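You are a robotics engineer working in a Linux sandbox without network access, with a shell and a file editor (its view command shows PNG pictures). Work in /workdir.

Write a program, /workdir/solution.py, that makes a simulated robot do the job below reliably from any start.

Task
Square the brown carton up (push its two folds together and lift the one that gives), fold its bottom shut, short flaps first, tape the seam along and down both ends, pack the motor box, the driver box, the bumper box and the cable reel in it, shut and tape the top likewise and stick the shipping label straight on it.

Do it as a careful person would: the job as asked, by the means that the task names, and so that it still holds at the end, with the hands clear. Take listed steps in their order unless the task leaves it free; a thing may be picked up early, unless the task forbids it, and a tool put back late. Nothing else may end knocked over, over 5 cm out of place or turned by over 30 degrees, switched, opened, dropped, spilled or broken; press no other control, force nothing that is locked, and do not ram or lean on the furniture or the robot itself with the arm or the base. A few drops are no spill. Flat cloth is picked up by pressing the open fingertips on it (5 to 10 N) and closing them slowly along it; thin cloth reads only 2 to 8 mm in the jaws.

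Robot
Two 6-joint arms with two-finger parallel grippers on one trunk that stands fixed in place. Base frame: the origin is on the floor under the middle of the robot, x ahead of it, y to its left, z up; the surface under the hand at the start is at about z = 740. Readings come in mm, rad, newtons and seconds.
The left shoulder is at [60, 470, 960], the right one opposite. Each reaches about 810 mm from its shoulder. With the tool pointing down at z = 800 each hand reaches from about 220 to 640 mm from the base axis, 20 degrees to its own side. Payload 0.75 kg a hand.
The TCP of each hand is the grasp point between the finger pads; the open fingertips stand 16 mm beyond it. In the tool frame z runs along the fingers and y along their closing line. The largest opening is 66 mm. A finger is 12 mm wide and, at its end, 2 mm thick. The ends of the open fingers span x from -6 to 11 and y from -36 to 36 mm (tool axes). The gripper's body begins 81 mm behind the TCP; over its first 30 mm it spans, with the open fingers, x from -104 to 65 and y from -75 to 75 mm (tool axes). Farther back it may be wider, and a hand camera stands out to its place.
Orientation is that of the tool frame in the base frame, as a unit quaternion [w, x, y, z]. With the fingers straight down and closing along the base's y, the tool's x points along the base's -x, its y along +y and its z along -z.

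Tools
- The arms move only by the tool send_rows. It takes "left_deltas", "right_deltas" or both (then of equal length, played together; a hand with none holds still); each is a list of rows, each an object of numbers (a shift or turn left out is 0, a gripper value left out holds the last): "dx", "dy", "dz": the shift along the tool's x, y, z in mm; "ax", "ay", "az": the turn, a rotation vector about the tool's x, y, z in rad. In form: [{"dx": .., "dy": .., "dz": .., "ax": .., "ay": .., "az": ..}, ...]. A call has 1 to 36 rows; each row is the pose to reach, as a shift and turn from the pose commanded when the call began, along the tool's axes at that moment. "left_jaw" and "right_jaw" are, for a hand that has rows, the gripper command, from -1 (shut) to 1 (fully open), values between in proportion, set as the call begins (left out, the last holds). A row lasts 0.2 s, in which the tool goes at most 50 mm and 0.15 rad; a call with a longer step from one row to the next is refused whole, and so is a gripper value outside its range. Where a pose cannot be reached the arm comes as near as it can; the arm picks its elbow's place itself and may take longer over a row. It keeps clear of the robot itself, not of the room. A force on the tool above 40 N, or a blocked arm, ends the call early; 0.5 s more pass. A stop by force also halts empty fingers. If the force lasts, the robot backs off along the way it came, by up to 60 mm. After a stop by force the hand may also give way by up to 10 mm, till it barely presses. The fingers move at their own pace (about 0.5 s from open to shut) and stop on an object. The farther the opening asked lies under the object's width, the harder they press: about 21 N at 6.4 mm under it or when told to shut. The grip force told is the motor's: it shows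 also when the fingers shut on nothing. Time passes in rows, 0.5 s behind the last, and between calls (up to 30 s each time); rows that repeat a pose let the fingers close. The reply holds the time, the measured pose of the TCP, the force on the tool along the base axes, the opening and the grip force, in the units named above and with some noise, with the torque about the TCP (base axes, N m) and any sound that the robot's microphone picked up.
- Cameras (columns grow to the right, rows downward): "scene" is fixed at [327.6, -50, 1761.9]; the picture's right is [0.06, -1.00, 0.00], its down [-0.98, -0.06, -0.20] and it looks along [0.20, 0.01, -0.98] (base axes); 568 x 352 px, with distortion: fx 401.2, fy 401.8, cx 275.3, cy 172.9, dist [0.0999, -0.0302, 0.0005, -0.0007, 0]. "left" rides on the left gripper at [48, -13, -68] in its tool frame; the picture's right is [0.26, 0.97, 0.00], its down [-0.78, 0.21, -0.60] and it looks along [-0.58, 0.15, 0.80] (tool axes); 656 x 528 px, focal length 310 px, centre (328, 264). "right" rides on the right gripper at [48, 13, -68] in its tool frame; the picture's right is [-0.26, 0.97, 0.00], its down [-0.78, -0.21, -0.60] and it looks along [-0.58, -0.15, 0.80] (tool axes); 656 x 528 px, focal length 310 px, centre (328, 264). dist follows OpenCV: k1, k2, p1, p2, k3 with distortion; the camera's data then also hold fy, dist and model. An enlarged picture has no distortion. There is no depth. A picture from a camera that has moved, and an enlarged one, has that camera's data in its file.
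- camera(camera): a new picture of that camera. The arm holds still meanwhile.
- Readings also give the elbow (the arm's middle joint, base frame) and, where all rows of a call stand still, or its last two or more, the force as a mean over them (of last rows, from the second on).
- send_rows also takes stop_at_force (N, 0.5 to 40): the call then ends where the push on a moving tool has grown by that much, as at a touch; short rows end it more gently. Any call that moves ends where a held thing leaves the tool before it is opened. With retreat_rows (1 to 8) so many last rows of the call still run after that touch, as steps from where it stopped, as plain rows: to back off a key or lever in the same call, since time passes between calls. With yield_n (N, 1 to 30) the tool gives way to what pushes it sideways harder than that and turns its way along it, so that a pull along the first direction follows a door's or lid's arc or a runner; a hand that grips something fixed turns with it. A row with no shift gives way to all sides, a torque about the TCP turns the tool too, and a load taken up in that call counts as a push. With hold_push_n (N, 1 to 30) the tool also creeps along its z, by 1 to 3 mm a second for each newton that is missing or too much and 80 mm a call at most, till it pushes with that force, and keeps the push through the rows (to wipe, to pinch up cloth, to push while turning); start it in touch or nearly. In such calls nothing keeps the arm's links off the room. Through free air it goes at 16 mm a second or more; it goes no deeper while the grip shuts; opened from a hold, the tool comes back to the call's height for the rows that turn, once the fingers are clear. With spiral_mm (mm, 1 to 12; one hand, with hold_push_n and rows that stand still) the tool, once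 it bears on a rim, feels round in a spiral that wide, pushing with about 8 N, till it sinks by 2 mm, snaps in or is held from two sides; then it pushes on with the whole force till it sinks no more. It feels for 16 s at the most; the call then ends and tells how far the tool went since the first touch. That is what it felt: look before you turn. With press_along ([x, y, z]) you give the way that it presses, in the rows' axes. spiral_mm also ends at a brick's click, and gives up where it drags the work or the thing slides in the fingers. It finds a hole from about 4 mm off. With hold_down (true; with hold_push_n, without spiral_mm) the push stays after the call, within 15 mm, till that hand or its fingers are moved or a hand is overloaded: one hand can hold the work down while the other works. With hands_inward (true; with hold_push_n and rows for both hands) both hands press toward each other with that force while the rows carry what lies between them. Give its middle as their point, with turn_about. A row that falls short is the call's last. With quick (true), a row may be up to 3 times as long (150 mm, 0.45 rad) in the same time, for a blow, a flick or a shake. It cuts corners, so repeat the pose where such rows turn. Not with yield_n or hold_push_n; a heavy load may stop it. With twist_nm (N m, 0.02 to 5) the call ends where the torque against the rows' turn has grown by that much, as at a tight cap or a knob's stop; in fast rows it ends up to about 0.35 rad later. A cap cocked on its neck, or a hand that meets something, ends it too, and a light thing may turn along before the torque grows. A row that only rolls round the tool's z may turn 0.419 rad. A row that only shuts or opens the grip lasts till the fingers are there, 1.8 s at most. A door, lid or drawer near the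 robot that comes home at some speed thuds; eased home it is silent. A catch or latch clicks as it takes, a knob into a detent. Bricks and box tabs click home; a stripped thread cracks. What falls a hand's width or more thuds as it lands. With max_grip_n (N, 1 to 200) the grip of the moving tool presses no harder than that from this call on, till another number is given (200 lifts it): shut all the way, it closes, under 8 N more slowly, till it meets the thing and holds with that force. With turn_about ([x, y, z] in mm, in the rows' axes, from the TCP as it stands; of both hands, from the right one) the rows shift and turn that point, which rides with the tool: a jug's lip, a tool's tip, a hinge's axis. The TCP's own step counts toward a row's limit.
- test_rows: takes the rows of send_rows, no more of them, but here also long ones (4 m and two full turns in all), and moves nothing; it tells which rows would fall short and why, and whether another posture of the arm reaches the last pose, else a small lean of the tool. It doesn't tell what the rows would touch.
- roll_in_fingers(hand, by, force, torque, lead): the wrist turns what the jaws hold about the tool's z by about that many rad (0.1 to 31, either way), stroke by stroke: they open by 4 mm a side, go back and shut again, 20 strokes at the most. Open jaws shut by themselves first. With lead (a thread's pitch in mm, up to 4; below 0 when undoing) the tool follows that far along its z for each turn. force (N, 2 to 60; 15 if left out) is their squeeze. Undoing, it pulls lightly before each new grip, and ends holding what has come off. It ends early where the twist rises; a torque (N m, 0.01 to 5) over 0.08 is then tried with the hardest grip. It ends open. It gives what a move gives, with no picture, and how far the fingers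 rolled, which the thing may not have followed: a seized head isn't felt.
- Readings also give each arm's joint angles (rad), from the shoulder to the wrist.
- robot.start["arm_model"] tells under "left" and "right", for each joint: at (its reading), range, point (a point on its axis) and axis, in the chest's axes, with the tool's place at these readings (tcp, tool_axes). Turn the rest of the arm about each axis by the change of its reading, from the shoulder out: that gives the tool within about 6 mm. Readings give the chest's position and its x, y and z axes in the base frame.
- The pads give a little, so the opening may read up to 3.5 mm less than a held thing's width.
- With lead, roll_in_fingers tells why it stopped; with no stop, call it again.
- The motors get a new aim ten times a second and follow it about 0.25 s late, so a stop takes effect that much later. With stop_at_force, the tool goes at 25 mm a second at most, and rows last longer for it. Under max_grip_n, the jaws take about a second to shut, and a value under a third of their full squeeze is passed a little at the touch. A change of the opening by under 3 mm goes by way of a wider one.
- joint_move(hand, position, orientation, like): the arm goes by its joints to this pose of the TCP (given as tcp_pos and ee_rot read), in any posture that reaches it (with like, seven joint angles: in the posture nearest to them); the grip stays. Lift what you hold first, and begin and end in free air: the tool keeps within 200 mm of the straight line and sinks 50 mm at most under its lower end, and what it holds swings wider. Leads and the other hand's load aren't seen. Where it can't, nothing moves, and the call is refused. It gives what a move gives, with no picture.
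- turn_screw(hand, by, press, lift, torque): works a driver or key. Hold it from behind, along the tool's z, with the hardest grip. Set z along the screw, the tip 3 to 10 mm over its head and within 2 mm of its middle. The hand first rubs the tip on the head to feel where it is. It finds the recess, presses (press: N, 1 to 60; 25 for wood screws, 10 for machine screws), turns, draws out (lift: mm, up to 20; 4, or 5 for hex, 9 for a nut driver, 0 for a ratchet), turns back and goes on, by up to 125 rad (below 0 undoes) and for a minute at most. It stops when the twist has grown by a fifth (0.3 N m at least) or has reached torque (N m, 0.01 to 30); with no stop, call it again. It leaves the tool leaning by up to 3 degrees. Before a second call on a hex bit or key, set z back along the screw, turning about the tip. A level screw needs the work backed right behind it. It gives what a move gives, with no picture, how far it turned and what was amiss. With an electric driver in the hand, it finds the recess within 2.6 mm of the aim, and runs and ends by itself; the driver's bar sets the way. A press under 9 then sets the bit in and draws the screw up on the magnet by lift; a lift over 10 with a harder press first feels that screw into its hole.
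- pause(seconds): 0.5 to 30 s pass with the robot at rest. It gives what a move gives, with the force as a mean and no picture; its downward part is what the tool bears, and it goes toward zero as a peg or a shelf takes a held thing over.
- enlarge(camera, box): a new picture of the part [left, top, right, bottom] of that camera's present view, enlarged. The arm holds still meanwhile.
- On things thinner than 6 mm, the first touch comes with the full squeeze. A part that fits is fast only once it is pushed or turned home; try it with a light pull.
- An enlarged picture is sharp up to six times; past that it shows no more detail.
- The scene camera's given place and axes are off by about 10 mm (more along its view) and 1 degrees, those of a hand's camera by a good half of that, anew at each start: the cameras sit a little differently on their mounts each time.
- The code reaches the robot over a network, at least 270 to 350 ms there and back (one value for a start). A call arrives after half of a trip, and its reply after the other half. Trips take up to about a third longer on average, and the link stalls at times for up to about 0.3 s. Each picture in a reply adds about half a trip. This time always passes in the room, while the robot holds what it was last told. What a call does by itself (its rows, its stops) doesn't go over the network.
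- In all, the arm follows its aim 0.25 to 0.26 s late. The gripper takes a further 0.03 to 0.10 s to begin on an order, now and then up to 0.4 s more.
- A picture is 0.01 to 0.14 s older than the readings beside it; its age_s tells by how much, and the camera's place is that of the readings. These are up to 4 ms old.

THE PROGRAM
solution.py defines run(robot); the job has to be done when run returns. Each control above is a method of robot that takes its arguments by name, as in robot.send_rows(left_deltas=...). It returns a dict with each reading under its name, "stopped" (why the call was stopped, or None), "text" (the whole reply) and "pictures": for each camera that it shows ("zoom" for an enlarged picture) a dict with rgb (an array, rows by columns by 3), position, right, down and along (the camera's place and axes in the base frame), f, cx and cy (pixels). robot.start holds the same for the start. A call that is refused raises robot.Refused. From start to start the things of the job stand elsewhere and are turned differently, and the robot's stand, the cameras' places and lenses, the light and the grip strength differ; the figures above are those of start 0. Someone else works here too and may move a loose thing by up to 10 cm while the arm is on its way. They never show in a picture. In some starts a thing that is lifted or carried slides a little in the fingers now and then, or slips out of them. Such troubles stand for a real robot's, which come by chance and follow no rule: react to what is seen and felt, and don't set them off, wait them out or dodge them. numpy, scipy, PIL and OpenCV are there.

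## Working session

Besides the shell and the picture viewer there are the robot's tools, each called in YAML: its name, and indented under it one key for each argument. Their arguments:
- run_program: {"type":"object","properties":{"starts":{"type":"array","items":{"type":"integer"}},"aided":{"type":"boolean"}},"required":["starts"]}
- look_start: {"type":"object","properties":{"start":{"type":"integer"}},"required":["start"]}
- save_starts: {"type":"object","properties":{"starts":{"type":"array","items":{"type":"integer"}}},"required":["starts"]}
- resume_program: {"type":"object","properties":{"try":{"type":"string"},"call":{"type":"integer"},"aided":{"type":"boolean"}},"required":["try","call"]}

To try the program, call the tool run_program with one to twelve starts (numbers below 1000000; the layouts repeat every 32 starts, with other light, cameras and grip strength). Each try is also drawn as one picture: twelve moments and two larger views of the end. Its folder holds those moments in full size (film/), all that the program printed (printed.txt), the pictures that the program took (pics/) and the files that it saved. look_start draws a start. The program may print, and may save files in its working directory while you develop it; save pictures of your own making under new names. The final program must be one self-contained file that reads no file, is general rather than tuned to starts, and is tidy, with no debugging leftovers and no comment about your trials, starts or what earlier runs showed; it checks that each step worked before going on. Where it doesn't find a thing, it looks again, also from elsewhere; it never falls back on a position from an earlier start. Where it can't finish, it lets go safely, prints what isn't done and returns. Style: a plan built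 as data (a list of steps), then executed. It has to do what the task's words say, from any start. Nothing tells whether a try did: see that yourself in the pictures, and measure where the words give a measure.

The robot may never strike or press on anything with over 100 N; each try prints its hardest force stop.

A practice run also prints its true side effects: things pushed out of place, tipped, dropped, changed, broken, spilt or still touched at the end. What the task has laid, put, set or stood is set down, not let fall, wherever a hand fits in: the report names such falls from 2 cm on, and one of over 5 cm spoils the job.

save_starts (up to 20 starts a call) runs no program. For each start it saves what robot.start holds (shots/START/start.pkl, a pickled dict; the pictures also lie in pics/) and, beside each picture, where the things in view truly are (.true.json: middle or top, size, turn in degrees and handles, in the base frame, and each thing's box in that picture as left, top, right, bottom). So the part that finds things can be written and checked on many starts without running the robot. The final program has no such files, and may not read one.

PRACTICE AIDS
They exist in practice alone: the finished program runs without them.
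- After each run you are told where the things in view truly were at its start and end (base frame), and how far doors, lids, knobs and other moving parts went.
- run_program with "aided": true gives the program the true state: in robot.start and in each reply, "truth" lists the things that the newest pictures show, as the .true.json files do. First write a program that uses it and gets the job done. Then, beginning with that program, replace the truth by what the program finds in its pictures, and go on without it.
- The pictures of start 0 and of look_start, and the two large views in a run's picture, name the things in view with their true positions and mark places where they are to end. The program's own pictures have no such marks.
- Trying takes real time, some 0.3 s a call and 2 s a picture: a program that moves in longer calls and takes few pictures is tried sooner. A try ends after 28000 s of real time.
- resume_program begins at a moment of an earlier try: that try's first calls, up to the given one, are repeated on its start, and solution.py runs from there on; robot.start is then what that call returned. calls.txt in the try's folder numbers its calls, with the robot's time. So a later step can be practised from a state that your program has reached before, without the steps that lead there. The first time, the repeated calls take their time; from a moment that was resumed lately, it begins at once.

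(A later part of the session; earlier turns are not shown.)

View /workdir/v/a.png

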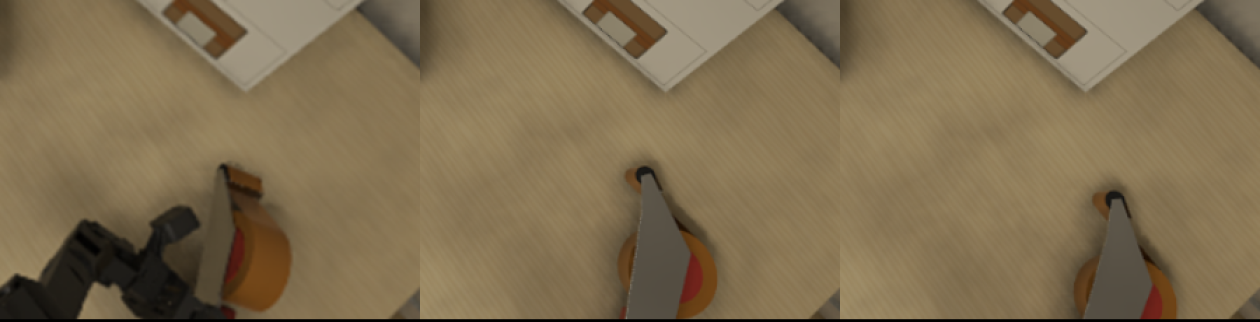

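```bash
cd /workdir && wc -l src/*.py && ls tools dev
```

```text
  116 src/a_core.py
  156 src/b_shapes.py
  158 src/c_arm.py
  252 src/d_sight.py
  143 src/e_rig.py
  197 src/f_bench.py
  219 src/g_poses.py
  654 src/h_steps.py
   70 src/i_plan.py
 1965 total
dev:
bak
coll.py
dbg.py
dbg_old.py
exp.py
fithid.py
fitservo.py
lay.py
layouts.pkl
lib.py
off.py
old_all.py
old_core.py
stubs.py
xtape.py

tools:
bench.py
cams.py
drift.py
dry.py
dry_old.py
holds.py
last.sh
layouts.py
lg.sh
mk.sh
mko.sh
mont.py
par.sh
pp.sh
replay.py
show.py
smoke.py
strips.py
sub.py
sum.sh
tape.py
tapes.py
tp.py
walls.py
```

```bash
cd /workdir && cat src/h_steps.py
```

```text
# ---------------------------------------------------------------- steps: getting ready

OUTLOOKS = [dict(left=((320, 100, 1060), 90), right=((310, -400, 950), 60)),  # the hands' cameras: places and spins
            dict(left=((440, 150, 980), 30), right=((300, -270, 1020), 45)),
            dict(left=((300, 30, 1090), -60), right=((440, -420, 1020), -30)),
            dict(left=((520, 180, 980), -120), right=((400, -390, 1020), -135)),
            dict(left=((310, 200, 990), -75), right=((320, -80, 960), -15))]


def take_stock(bench, whole):
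    """Find roughly where everything is."""
    motor, reel = bench.goods['motor box'], bench.goods['cable reel']
    bench.things, bench.leaflet.form = [], vec(120)
    for thing in (bench.carton, bench.leaflet, bench.feeder, bench.gun, *bench.goods.values()):
        spot(whole, thing, 700, thing.yaws, bench.solids(), bench.table)
        if thing is bench.leaflet:
            thing.form = vec(270)
            refine(thing, [whole])
        if thing is reel:  # only their edges tell these two white things apart
            both = bench.rig.close_up(np.array([motor.middle, reel.middle]), 80)
            bench.recognise(motor, both, 15, motor.yaws, [(motor.place, motor.form), (raised(reel.place, 2), motor.form)])
            spot(whole, reel, 700, reel.yaws, bench.solids(), bench.table)
        bench.things.append(thing)


def survey(bench):
    """Find everything, and from many views of it the errors of the arms and the cameras."""
    rig, left, right = bench.rig, bench.arms['left'], bench.arms['right']
    bench.park()
    whole = rig.view('scene')
    bare = bench.find_table(whole)
    take_stock(bench, whole)
    outlooks = [{hand: bench.arms[hand].looking(eye, (440, -190, TABLE), spin) for hand, (eye, spin) in outlook.items()}
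                for outlook in OUTLOOKS]
    outlooks.append(dict(left=left.looking(bench.feeder.middle + (-200, 60, 180), bench.feeder.middle - 60 * X),
                         right=right.looking(bench.gun.middle + (-90, -20, 230), bench.gun.middle)))
    views = []
    for outlook in outlooks:
        bench.go(**outlook, rest=1)
        views += [rig.view(hand) for hand in HANDS]
    for hand in HANDS:
        rig.table_tones[hand] = brighter_half(np.vstack([view.tones_at(bare) for view in views if view.camera == hand]))
    views = [bench.close_up(bench.carton), *map(rig.develop, views)]
    refine(bench.carton, views[:1], others=bench.solids(bench.carton))
    calibrate(rig, [(view, bench.carton) for view in views[:-2]], ((70, True), (35, True), (12, True), (5, False), (3, False)))
    refine(bench.leaflet, [rig.develop(whole)])
    bench.park()
    bench.things, others = bench.things[:2], bench.things[2:]
    for thing in others:
        bench.find(thing)
        bench.things.append(thing)
        views.append(bench.last_view)
    sightings = [(view, thing) for view in map(rig.develop, views) for thing in bench.things
                 if len(outline(view, thing.solids(), [])[0]) > 10]
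    support = calibrate(rig, sightings, ((8, False), (5, False), (3, False)))
    expect(np.median(support) > 0.7, 'the pictures do not agree with one another')
    bench.find_table(whole)
    bench.spots = {work: best_spot(bench, *WORK[work]) for work in WORK}


def roll_over(bench, thing):
    """Grip a fallen thing from above and roll it by most of a quarter turn. It settles a little farther on."""
    rig, hold = bench.rig, apply(thing.place, (-112, -26, 0)) if thing is bench.gun else thing.middle
    angle, height = (-80, 72) if thing.place[2, 2] < -0.5 else (-60 * np.sign(thing.place[2, 1]), 45)
    there = [pose(hold + t * (TABLE + height - hold[2]) * Z, thing.under[:3, :3] @ rot(X, t * angle)) for t in np.linspace(0, 1, 9)]
    back = [pose(-14 * np.sign(angle) * thing.under[:3, 1] + 5 * Z) @ place for place in there[-4::-1]]
    ways = [[place @ pose(3 * Z, attitude(0, tilt, spin)) for place in there + back]
            for tilt in (-15, 0, 15, 30) for spin in (0, 180)]
    hand, way = max(itertools.product(HANDS, ways), key=lambda option: bench.ease(*option, OPEN, bench.solids(thing)))
    bench.go(**{hand: backed(way[0], 80), hand + '_jaw': 1})
    rig.move(**{hand: way[0]}, speed=60)
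    rig.jaws(**{hand: 0}, rest=3)
    thing.fallen = True
    rig.move(**{hand: way[:len(there)]}, speed=50, turn=20)
    rig.jaws(**{hand: OPEN})
    rig.move(**{hand: [*way[len(there):], backed(way[-1], 80)]}, speed=60)
    bench.park(hand)


def find_flat(bench, thing):
    """Find a thing, and turn it the right way up if it has fallen on another side."""
    for _ in range(4):
        bench.find(thing)
        if thing.place[2, 2] > 0.5:
            return
        roll_over(bench, thing)
    raise Trouble(f'the {thing.name} lies on the wrong side')


def turns(good):
    """The turns about the vertical after which one of the goods looks the same to the fingers."""
    step = 20 if good.shape is reel_shape else 90 if good.form[0] < OPEN - 10 else 180
    return [flat_pose(0, 0, 0, turn) for turn in range(0, 360, step)]


def best_grip(bench, hand, good, tilts, depth, solids):
    """The grip on one of the goods that leaves the hand most room among these solids, and that room."""
    options = [(turn @ good_grip(good, tilt, depth), 15 - abs(tilt) / 10) for turn in turns(good) for tilt in tilts]
    rooms = [min(enough, bench.ease(hand, [raised(good.place @ grip, up) for up in (0, 12, 35, 60)], OPEN, solids))
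             for grip, enough in options]
    return options[np.argmax(rooms)][0], max(rooms)


def packing_grip(bench, good):
    """The same for the grip that it is packed with, once the carton stands by."""
    carton = block((-117, 117), (-82, 82), (0, 174), bench.spots['pack'])
    return best_grip(bench, 'left', good, [PACKING_TILT], PACKING_DEPTH, [carton, *bench.solids(good, bench.carton)])


def pick(bench, hand, good, grip):
    rig, arm = bench.rig, bench.arms[hand]
    bench.go(**{hand: raised(good.place @ grip, 60), hand + '_jaw': 1}, rest=1)
    bench.confirm(good, hand)
    rig.move(**{hand: [raised(good.place @ grip, 35), good.place @ grip]}, speed=60)
    rig.jaws(**{hand: 0}, rest=3)
    expect(good.form[1] - 8 < rig.width(hand) < 58, f'the fingers have missed the {good.name}')
    arm.hold(good, grip, 0.8)
    bench.homes[good.name] = good.place
    rig.move(**{hand: raised(arm.goal, 30)}, speed=80)


def put(bench, hand, places):
    """Lower what the hand holds through these places, let go of it and rise again."""
    rig, arm = bench.rig, bench.arms[hand]
    good, way = arm.thing, [place @ arm.grip for place in places]
    rig.move(**{hand: way}, speed=70, turn=20, rest=1)
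    expect(not rig.lost(hand), f'the {good.name} has slipped out of the fingers')
    good.place = places[-1]
    arm.hold(None)
    rig.jaws(**{hand: rig.width(hand) + 14})
    rig.move(**{hand: way[-2::-1]}, speed=110)


def set_down(bench, hand, place):
    bench.go(**{hand: raised(place @ bench.arms[hand].grip, 50)}, rest=1)
    bench.check_hold(hand)
    put(bench, hand, [raised(place, 50), place])


def handy(bench, good, kept_free, room):
    return clearance(kept_free, good.solids()) > 12 + room and packing_grip(bench, good)[1] > room


def draw_near(bench, good):
    """Draw one of the goods toward the robot under a fingertip, which reaches farther than a grip."""
    def merit(hand, way):
        swept = np.vstack([cloud(good.solids()) + point - way[0] for point in way[1:]])
        room = min(bench.ease(hand, [pressing(bench.arms[hand], point) for point in way], 0, others), clearance(swept, others))
        return min(room + 8, 20 - norm(way[-1] - bench.arms[hand].shoulder) / 100, bench.footing(swept))

    rig, others, top = bench.rig, bench.solids(good), good.middle + good.form[2] / 2 * Z
    ways = [np.linspace(top, top + 90 * lean(azimuth, 90), 4) for azimuth in range(120, 241, 15)]
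    hand, way = max(itertools.product(HANDS, ways), key=lambda option: merit(*option))
    if merit(hand, way) < 0:
        return False
    poses, press = [pressing(bench.arms[hand], point) for point in way], {hand: -3.5 * Z}
    bench.go(**{hand: raised(poses[0], 40), hand + '_jaw': -1}, rest=1)
    rig.move(**{hand: raised(poses[0], 8)}, speed=60)
    rig.move(**{hand: raised(poses[0], 3)}, speed=8, push=press)
    rig.move(**{hand: [raised(target, 3) for target in poses]}, speed=40, push=press, rest=1)
    rig.move(**{hand: raised(poses[-1], 40)}, speed=60)
    good.place = pose(way[-1] - way[0]) @ good.place
    return True


def set_aside(bench, good, kept_free):
    """Move one of the goods toward the left arm: to a handy place, or else at least nearer."""
    others, shoulder, trial = bench.solids(good), bench.arms['left'].shoulder, copy(good)
    for hand in HANDS:
        grip, room = best_grip(bench, hand, good, (0, 15, -15, 28, -28, 40, -40, 48), min(good.form[2] - 8, 22), others)
        if room > 0:
            break
    else:
        return draw_near(bench, good)
    points = [point for point in grid((300, -100), (700, 480), 20, good.middle[2]).reshape(-1, 3)
              if bench.footing(point) > 50 and clearance(point[None], others) > 60
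              and (hand == 'left' or norm(point - shoulder) < norm(good.middle - shoulder) - 30)]
    for point in sorted(points, key=lambda point: norm(point - shoulder)):
        for turn in (0, 180, 45, -45, 135, -135, 90, -90):
            place = trial.place = flat_pose(*point, heading(point - shoulder) + turn)
            if (bench.ease(hand, [raised(place @ grip, up) for up in (0, 12, 35, 50)], OPEN, others) > 5
                    and (hand == 'right' or handy(bench, trial, kept_free, 10))):
                pick(bench, hand, good, grip)
                set_down(bench, hand, place)
                return True
    return False


def clear_the_way(bench):
    """Move those of the goods aside that lie where the carton or the hands are going to be."""
    halfway = best_halfway(bench)
    needs = [needs_to_drag(bench, halfway)] + [WORK[work][0](bench, spot) for work, spot in bench.spots.items()]
    kept_free = np.vstack([points for need in needs for points in (need.points, hand_points(bench, need))])
    kept_free = kept_free[kept_free[:, 2] < TABLE + 70]
    for _ in range(3 * len(bench.goods)):
        in_the_way = [good for good in bench.goods.values() if not handy(bench, good, kept_free, 3)]
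        for good in sorted(in_the_way, key=lambda good: norm(good.middle - bench.arms['left'].shoulder)):
            find_flat(bench, good)
            if set_aside(bench, good, kept_free):
                bench.park()
                bench.find(good)
                break
        else:
            break
    expect(all(clearance(kept_free, good.solids()) > 0 for good in bench.goods.values()), 'goods are left in the way')


# ---------------------------------------------------------------- steps: the carton

def best_halfway(bench):
    middle = between(flat_frame(bench.carton) @ pose(-75 * Y), bench.spots['square'] @ pose(-75 * Y), 0.5) @ pose(75 * Y)
    return best_spot(bench, needs_to_drag, (*middle[:2, 3], heading(middle[:, 0])))


def both(pairs):
    """From a list of poses for both hands to a list for each."""
    return {hand: [pair[hand] for pair in pairs] for hand in HANDS}


def find_lying(bench, angles):
    """Find the carton on its side, and how far its walls stand."""
    flat = flat_frame(bench.carton)
    bench.find(bench.carton, [(flat @ lying(walls), vec(walls, *[0] * 8)) for walls in angles])
    return flat_frame(bench.carton), bench.carton.form[0]


def drag_flat(bench):
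    """Draw the flat carton, under a fingertip of either hand, to where both can work on it."""
    rig, carton, spot = bench.rig, bench.carton, bench.spots['square']
    flat, _ = find_lying(bench, [2])
    for _ in range(3):
        halfway, press = best_halfway(bench), dict(left=-4 * Z, right=-4 * Z)
        way = [between(a, b, t) for a, b in ((flat, halfway), (halfway, spot)) for t in np.linspace(0.2, 1, 5)]
        bench.approach(**dragging(bench.arms, flat, 30), left_jaw=-1, right_jaw=-1)
        rig.move(**dragging(bench.arms, flat, 4), speed=60)
        rig.move(**dragging(bench.arms, flat, 0), speed=8, push=press)
        rig.move(**both([dragging(bench.arms, place, 0) for place in way]), speed=50, push=press, rest=1)
        rig.move(**dragging(bench.arms, spot, 40), speed=60)
        carton.place = spot @ lying(2)
        flat, _ = find_lying(bench, [2])
        if near(flat, spot, 18, 5):
            return
    raise Trouble('the flat carton does not come along')


def square_up(bench):
    """One hand holds the lower layer while the other pushes the free fold toward it, lifts it and creases the walls."""
    def height(hand, target):
        return rig.where(hand)[2, 3] - (flat @ target)[2, 3]

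    rig = bench.rig
    flat, walls = find_lying(bench, (2, 30, 55, 80))
    if walls < 15 and not near(flat, bench.spots['square'], 25, 7):
        drag_flat(bench)
        flat = flat_frame(bench.carton)
    down = [flat @ lifting(-124 - 150 * cos(angle), 10 + 150 * sin(angle)) for angle in np.linspace(walls, 0, 4)]
    bench.approach(left=flat @ pinning(-137, 40), right=raised(down[0], 25), left_jaw=-1, right_jaw=1)
    rig.move(left=flat @ pinning(-137, 10), right=down, speed=70)
    rig.move(left=flat @ pinning(-137, 0), right=flat @ lifting(-274, 2), speed=20, push=dict(left=-4 * Z, right=-2 * Z))
    pin, lift = raised(flat, height('left', pinning(0, 0))), raised(flat, height('right', lifting(0, 0)))
    rig.move(left=[pin @ pinning(x, 5) for x in (-137, -130)], right=[lift @ lifting(y, 4) for y in (-274, -270)], speed=20)
    rig.move(left=pin @ pinning(-116, 5.2 - max(0, rig.lag('left')[2])), speed=20)
    rig.move(left=pin @ pinning(-116, 4), speed=4, push=dict(left=-6 * Z))
    expect(2 < height('left', pinning(0, 0)) - (pin - flat)[2, 3] < 6.3, 'the fingers have missed the lower flap')
    inward = flat[:3, 1]
    rig.move(left=pin @ pinning(-116, 4), right=lift @ swinging(2), speed=20, push=dict(left=-14 * Z, right=3 * inward))
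    rig.move(right=[lift @ swinging(angle) for angle in range(6, 91, 7)], speed=60, push=dict(right=3 * inward))
    rig.move(right=[lift @ swinging(angle) for angle in (99, 108, 116)], speed=60, push=dict(right=2 * inward - 3 * Z))
    rig.move(left=[pin @ pinning(-122, 9), pin @ pinning(-145, 40)], speed=40)
    rig.move(right=[lift @ swinging(angle) for angle in (123, 130, 137)], speed=50, push=dict(right=-4 * Z))
    rig.call('pause', seconds=10)
    rig.move(right=[lift @ swinging(angle) for angle in range(130, 94, -7)] + [raised(lift @ swinging(80), 30)], speed=70)
    expect(abs(find_lying(bench, (90, 70, 45, 2))[1] - 90) < 8, 'the carton does not stay square')


def find_square(bench, *rolls):
    """Find the squared carton. It may stand top up (0) or bottom up (180), or lie on a long wall (90, -90)."""
    carton = bench.carton
    bench.find(carton, [(carton.under @ pose({0: 50, 90: 79, 180: 124}[abs(roll)] * Z, rot(X, roll)), vec(walls, *carton.form[1:]))
< truncated lines 281-353 >
...on, spot = bench.carton, bench.spots[work]
    find_square(bench, *([90 - 90 * end] if carton.place[2, 2] * end > 0.5 else [180, 90, -90, 0]))
    if carton.place[2, 2] * end < -0.5 and ease_of_carrying(bench, way_over(bench, spot)[:1]) < -6:
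        slide(bench, bench.spots['shut'], -end)
        arrived(bench.spots['shut'], -end)
    if carton.place[2, 2] * end < 0.5:
        carry(bench, way_over(bench, spot), 6)
        arrived(spot, end, -90, 90, 180)
    elif not stands(bench, end, work):
        slide(bench, spot, end)
        arrived(spot, end)
    expect(stands(bench, end, work), 'the carton does not stand on its spot')


def flaps(end, long):
    """Where the angles of the two long or short flaps at one end are in the carton's form."""
    return [3 + 2 * end + long, 5 + 2 * end + long]


def find_folded(bench, which, *likely):
    """Find the carton, with some of its flaps at one of the likely sets of angles."""
    forms = np.tile(bench.carton.form, (len(likely), 1))
    forms[:, which] = likely
    bench.find(bench.carton, [(bench.carton.place, form) for form in forms])


def fold_short_flap(bench, end, side):
    """Fold it in, then crease it against its wall so that it stays down."""
    rig, carton = bench.rig, bench.carton
    if end > 0:
        shift(bench, 'shut', end)
    else:
        stand_up(bench)
    top = top_frame(carton.place)
    bench.approach(left=bench.arms['left'].rest, right=top @ roofing(side, 0, 40), right_jaw=1)
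    rig.move(right=top @ roofing(side, 0, 6), speed=60)
    rig.move(right=top @ roofing(side, 3), speed=10, push=dict(right=-7 * Z))
    rig.move(right=[top @ roofing(side, angle) for angle in range(15, 91, 15)], speed=50, push=dict(right=-6 * Z))
    rig.move(right=top @ creasing(side, 52, -24), speed=45, push=dict(right=-4 * Z))
    expect(rig.lag('right')[2] < 12, 'the fingers have missed the wall')
    rig.move(right=top @ creasing(side, 24, -33), right_jaw=jaw(24), speed=40, rest=6, push=dict(right=-3 * Z))
    rig.call('pause', seconds=9)
    rig.move(right=top @ creasing(side, 45, -25), right_jaw=jaw(50), speed=40)
    rig.move(right=top @ creasing(side, 50, 60), speed=70)
    bench.park('right')
    flap = flaps(end, False)[int(side * carton.place[:3, 0] @ top[:3, 0] < 0)]
    find_folded(bench, flap, 90, 45, 0)
    expect(carton.form[flap] > 72, 'the short flap does not stay down')


def fold_long_flaps(bench, end):
    """Both hands fold theirs at once, so that the carton is not pushed away. They spring back to about 51 degrees."""
    def folded(expected):
        find_folded(bench, flaps(end, True), (expected, expected), *itertools.product((51, 20), repeat=2))
        return min(carton.form[flaps(end, True)]) > 42

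    rig, carton = bench.rig, bench.carton
    done = folded(max(carton.form[flaps(end, True)]))
    shift(bench, 'shut', end)
    if done:
        return
    top = top_frame(carton.place)
    bench.approach(**folding(top, 0, 25, 20), left_jaw=-1, right_jaw=-1)
    rig.move(**folding(top, 0, 10), speed=60)
    for first, last, force in ((0, 25, 7), (25, 48, 10), (48, 70, 10), (70, 90, 8)):
        push = {hand: force * top[:3, :3] @ (0, -arm.side * cos(last - 8), -sin(last - 8)) for hand, arm in bench.arms.items()}
        rig.move(**both([folding(top, angle) for angle in np.linspace(first, last, 4)]), speed=45, push=push)
    rig.call('pause', seconds=5)
    misses = [rig.lag(hand)[2] for hand in HANDS]
    rig.move(**both([folding(top, 70), folding(top, 50), folding(top, 50, 20, 40)]), speed=60)
    bench.park()
    expect(max(misses) < 18 and folded(51), 'the long flaps do not stay folded')


# ---------------------------------------------------------------- steps: taping

def way_to_gun(bench, place):
    """Poses before, on and over the gun's handle. The hand is twisted and steepened only as far as room asks."""
    twists = [flat_pose(-76, -26, 0, turn) @ pose((76, 26, 0)) for turn in (0, 4, -4, 8, -8, 12, -12, 16, -16)]
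    grips = [place @ twist @ gun_grip(droop) for twist in twists for droop in (0, -10, -20, 12)]
    return max(([backed(grip, 80), grip, raised(grip, 120)] for grip in grips),
               key=lambda way: min(2, bench.ease('right', [*way, between(*way[:2], 0.5)], OPEN, bench.solids(bench.gun))))


def drooping(place, down):
    """The hand's way up from the handle of the lying gun, while that stays on its nose and turns in the fingers."""
    handle, tilt = down[:3, 3] - apply(place, (117, 0, -29)), np.degrees(np.arccos(-down[2, 2]))
    return [pose(rot(place[:3, 1], droop) @ handle - handle) @ down for droop in np.linspace(0, 53 - tilt, 6)]


def take_gun(bench):
    """Its handle is raised in a light grip till the end rests against the hand; then it is gripped hard and lifted."""
    rig, gun, arm = bench.rig, bench.gun, bench.arms['right']
    find_flat(bench, gun)
    bench.go(right=way_to_gun(bench, gun.place)[0], right_jaw=1, rest=1)
    bench.confirm(gun, 'right')
    way = drooping(gun.place, way_to_gun(bench, gun.place)[1])
    rig.move(right=way[0], speed=60)
    rig.jaws(right=0, rest=6, max_grip_n=10)
    expect(17 < rig.width('right') < 27, 'the fingers have missed the handle')
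    arm.hold(gun, gun_grip(27), 1.5)
    bench.homes.setdefault(gun.name, gun.place)
    rig.move(right=way, speed=45)
    rig.jaws(right=0, rest=3, max_grip_n=200)
    arm.hold(gun, arm.grip, 3)
    rig.move(right=raised(way[-1], 30), speed=45)
    check_gun(bench)


def check_gun(bench):
    expect(bench.check_hold('right') > 0.55 and near(bench.arms['right'].grip, gun_grip(27), 20, 7), 'the tape gun sits askew')


# The roller's way (x, z, pitch), the push on it (x, z), the speed, and where the left hand holds meanwhile.
STROKES = [([(142, 0, 6), (136, -50, 12)], (0, 0), 60, SEAM_HOLD),
           ([(126, -50, 14)] * 4, (-6, 0), 15, SEAM_HOLD),
           ([(126, -7, 10)], (-6, 0), 20, SEAM_HOLD),
           ([(124, 24, 5), (90, 22, 7)], (0, 0), 30, SEAM_HOLD),
           ([(90, 14, 7)], (-1, -8), 20, SEAM_HOLD),
           ([(20, 14, -5)], (-1, -8), 40, SEAM_HOLD),
           ([(-40, 14, -14)], (1, -7), 40, FLAP_HOLD),
           ([(-100, 14, -25)], (1, -7), 40, FLAP_HOLD),
           ([(-108, 22, -35), (-134, 16, -48), (-134, -9, -62)], (0, 0), 30, FLAP_HOLD),
           ([(-126, -9, -62)] * 4, (7, 0), 15, FLAP_HOLD),
           ([(-126, -24, -62)], (7, 0), 15, FLAP_HOLD),
           ([(-126, -44, -62)], (7, 0), 15, FLAP_HOLD),
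           ([(-134, -48, -62)], (0, 0), 30, FLAP_HOLD),
           ([(-160, -48, -30), (-175, 0, -20), (-175, 50, -15)], (0, 0), 80, FLAP_HOLD)]


def lay_tape(bench, end, aside):
    """Roll tape up the far wall, along the seam and down the near wall, while the left hand holds the flaps shut."""
    rig, carton, arm = bench.rig, bench.carton, bench.arms['right']
    top, hold = top_frame(carton.place), SEAM_HOLD
    bench.approach(left=raised(top @ hold, 70), right=top @ taping(140, 45, 6, -70) @ arm.grip, left_jaw=1)
    rig.move(left=raised(top @ hold, 36), speed=45)
    rig.move(left=raised(top @ hold, 16), speed=25, push=dict(left=-9 * Z))
    rig.move(left=top @ hold, left_jaw=jaw(44), speed=20, push=dict(left=-15 * Z))
    carton.form[flaps(end, True) + flaps(end, False)] = 90
    carton.place = bench.glimpse()
    expect(rig.lag('left')[2] < 9, 'the flaps do not shut')
    check_gun(bench)
    top, arm.contact, trim = top_frame(carton.place), apply(inv(arm.grip), ROLLER), aside
    for way, (along, down), speed, next_hold in STROKES:
        if next_hold is not hold:
            rig.move(left=[raised(top @ hold, 25), raised(top @ next_hold, 25)], left_jaw=jaw(20), speed=80)
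            rig.move(left=top @ next_hold, speed=30, push=dict(left=-12 * Z))
            hold = next_hold
        rig.move(right=[top @ taping(*place, trim) @ arm.grip for place in way], left=top @ hold, speed=speed,
                 push=dict(right=top[:3, :3] @ (along, 0, down), left=top[:3, :3] @ (-along / 2, 0, -14)))
        expect(norm(rig.lag('right')) < 28 and (rig.lag('right')[2] > -12 or not down), 'the roller has left its way')
        trim = np.clip(trim + 0.6 * (aside - apply(inv(top) @ rig.where('right'), arm.contact)[1]), aside - 8, aside + 8)
    arm.contact = np.zeros(3)
    bench.passes[end] += 1
    rig.move(left=raised(top @ pose(40 * Y) @ hold, 50), speed=60)
    bench.go(left=bench.arms['left'].rest, right=raised(way_to_gun(bench, bench.homes[bench.gun.name])[1], 150))


def put_gun_back(bench):
    """Set its nose down first, then lower the handle till it lies flat."""
    rig, gun, arm = bench.rig, bench.gun, bench.arms['right']
    home = bench.homes[gun.name]
    back, down, _ = way_to_gun(bench, home)
    way = drooping(home, down)[::-1]
    bench.go(right=raised(way[0], 55))
    rig.move(right=raised(way[0], 20), speed=60)
    arm.hold(gun, arm.grip, 1.5)
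    rig.move(right=way, speed=40, push=dict(right=-3 * Z))
    arm.hold(None)
    rig.move(right=down, right_jaw=1, rest=3)
    rig.move(right=back, speed=90)
    gun.place = home


def tape_contrast(bench, view, line):
    """How much warmer in colour than the card beside it a line along the seam looks; 0 on the wall that is turned away."""
    carton, facing = copy(bench.carton), bench.arms[view.camera].side * line[:, 0] < 110
    refine(carton, [view], rounds=((30, False), *NEAR_BY))
    lines = np.array([apply(top_frame(carton.place), line + y * Y) for y in (-11, 11, -38, 38)])
    warmth = sample(view.tones, view.pixels(lines)) @ (1, -1, 0)
    return facing * (warmth[:2].mean(0) - np.median(warmth[2:, facing]))


def taped(bench, end):
    """Either hand looks from its end: the tape must show along the seam and well down both walls."""
    def viewpoint(hand):
        arm = bench.arms[hand]
        options = [arm.looking(*apply(top, [(-arm.side * x, y, 130), (-arm.side * 100, 0, -5)]), spin)
                   for x in (235, 210) for y in (0, -50, 50, -100) for spin in range(-180, 180, 30)]
        return max(options, key=lambda option: min(25, bench.ease(hand, [option], OPEN, bench.solids())))

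    find_folded(bench, flaps(end, True), (90, 90), (51, 51))
    top, depth = top_frame(bench.carton.place), 50 if bench.passes[end] < 3 else 32
    bench.go(left=viewpoint('left'), right=viewpoint('right'), left_jaw=1, right_jaw=1, rest=1)
    half = np.vstack([np.linspace((0, 0, 2), (104, 0, 2), 30), np.linspace((114, 0, -8), (114, 0, -depth), 30)])
    line = np.vstack([half, half * (-1, 1, 1)])
    contrasts = [tape_contrast(bench, bench.rig.view(hand), line) for hand in HANDS]
    return np.max(contrasts, 0).min() > 0.2


def tape(bench, end):
    """Should the seam have to be gone over again, the roller runs a little to one side or the other."""
    if not (bench.passes[end] and taped(bench, end)):
        fold_long_flaps(bench, end)
        take_gun(bench)
        lay_tape(bench, end, (5, 10, 0)[bench.passes[end] % 3])
        put_gun_back(bench)
        expect(taped(bench, end), 'the tape has gaps')
    bench.carton.form[flaps(end, True) + flaps(end, False)] = 90


def tidy_gun(bench):
    def at_home():
        bench.park('right')
        find_flat(bench, bench.gun)
        return near(bench.gun.place, bench.homes[bench.gun.name], 30, 18)

    if not at_home():
        take_gun(bench)
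        put_gun_back(bench)
        expect(at_home(), 'the tape gun is not back in its place')


# ---------------------------------------------------------------- steps: packing

PACKING_TILT, PACKING_DEPTH = 25, 12


def packed(bench, good):
    return np.all(np.abs(apply(inv(bench.carton.place), good.middle)) < (105, 70, 45))


def pack(bench, name, y):
    """Set one of the goods into the carton, at y across it and on top of what is there."""
    good = bench.goods[name]
    shift(bench, 'pack', 1)
    bench.find(good)
    if not packed(bench, good):
        find_flat(bench, good)
        grip, room = packing_grip(bench, good)
        if room < 0:
            set_aside(bench, good, cloud(bench.carton.solids()))
            raise Trouble(f'the {name} lay where the left hand could not take it')
        top, turn = top_frame(bench.carton.place), good_grip(good, PACKING_TILT, PACKING_DEPTH) @ inv(grip)
        floor = max(other.form[2] * (norm((other.middle - apply(top, y * Y))[:2]) < 48) for other in bench.goods.values())
        places = [top @ slot(y, floor + good.form[2] / 2, up) @ turn
                  for up in (185 - floor, 140 - floor, 95 - floor, 1 if floor else 12)]
        bench.park('right')
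        pick(bench, 'left', good, grip)
        bench.approach(left=places[0] @ grip)
        bench.check_hold('left')
        put(bench, 'left', places)
        bench.park('left')
        bench.find(good)
        expect(packed(bench, good), f'the {name} is not in the carton')
    bench.things.remove(good)


# ---------------------------------------------------------------- steps: the label

def take_label(bench):
    """Pinch the end that stands over the feeder's edge, peel it up and bring it over the carton."""
    rig, feeder, arm = bench.rig, bench.feeder, bench.arms['left']
    bench.park()
    bench.find(feeder)
    bench.go(left=feeder.place @ pose(-32 * X) @ LABEL_GRIP, left_jaw=jaw(23), rest=1)
    rig.move(left=feeder.place @ LABEL_GRIP, speed=40)
    rig.jaws(left=0, rest=3)
    rig.move(left=[feeder.place @ pose((x, 0, z)) @ LABEL_GRIP for x, z in ((0, 15), (0, 40), (-40, 80))], speed=40)
    arm.hold(bench.label, pose(-42 * X, rot(Y, -41)) @ pose(42 * X) @ LABEL_GRIP)
    bench.go(left=raised(laying(label_spot(bench.carton), 42), 25))
    view = bench.close_up(feeder)
    if sample(view.coloured('dark'), view.pixels(apply(feeder.place, grid((-15, -30), (50, 31), 5, 0)))).mean() < 0.6:
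        arm.hold(None)
    expect(arm.thing, 'the label has stayed on the feeder')


def stick_label(bench):
    """Its hanging end lands first. The right hand holds it down while the left one slides out from under it."""
    rig = bench.rig
    bench.find(bench.carton)
    spot = label_spot(bench.carton)
    arc = [laying(spot, angle) for angle in (42, 34, 26, 18, 10, 3)]
    bench.approach(left=raised(arc[0], 25), right=raised(dabbing(spot, [90])[0], 40), right_jaw=jaw(52))
    rig.move(left=arc, speed=25)
    rig.move(right=dabbing(spot, (48, 22, -4))[:-1], speed=70)
    bench.arms['left'].hold(None)
    rig.jaws(left=6)
    rig.move(left=[spot @ pose((x, 0, z), rot(Y, z / 2)) @ LABEL_GRIP for x, z in ((-45, 6), (-65, 40))], speed=30)
    rig.move(right=dabbing(spot, (-4, -26, -48))[4:], speed=70)
    rig.jaws(right=18)
    rig.move(right=dabbing(spot, (-48, -24, 0, 24, 48)), speed=70)
    rig.move(right=raised(bench.arms['right'].goal, 40))


def look_over(bench):
    bench.park()
    bench.find(bench.carton)
    spot = label_spot(bench.carton)
    bench.find(bench.label, [(spot, bench.label.form)])
    expect(near(bench.label.place, spot, 40, 8), 'the label is not straight on the carton')
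```

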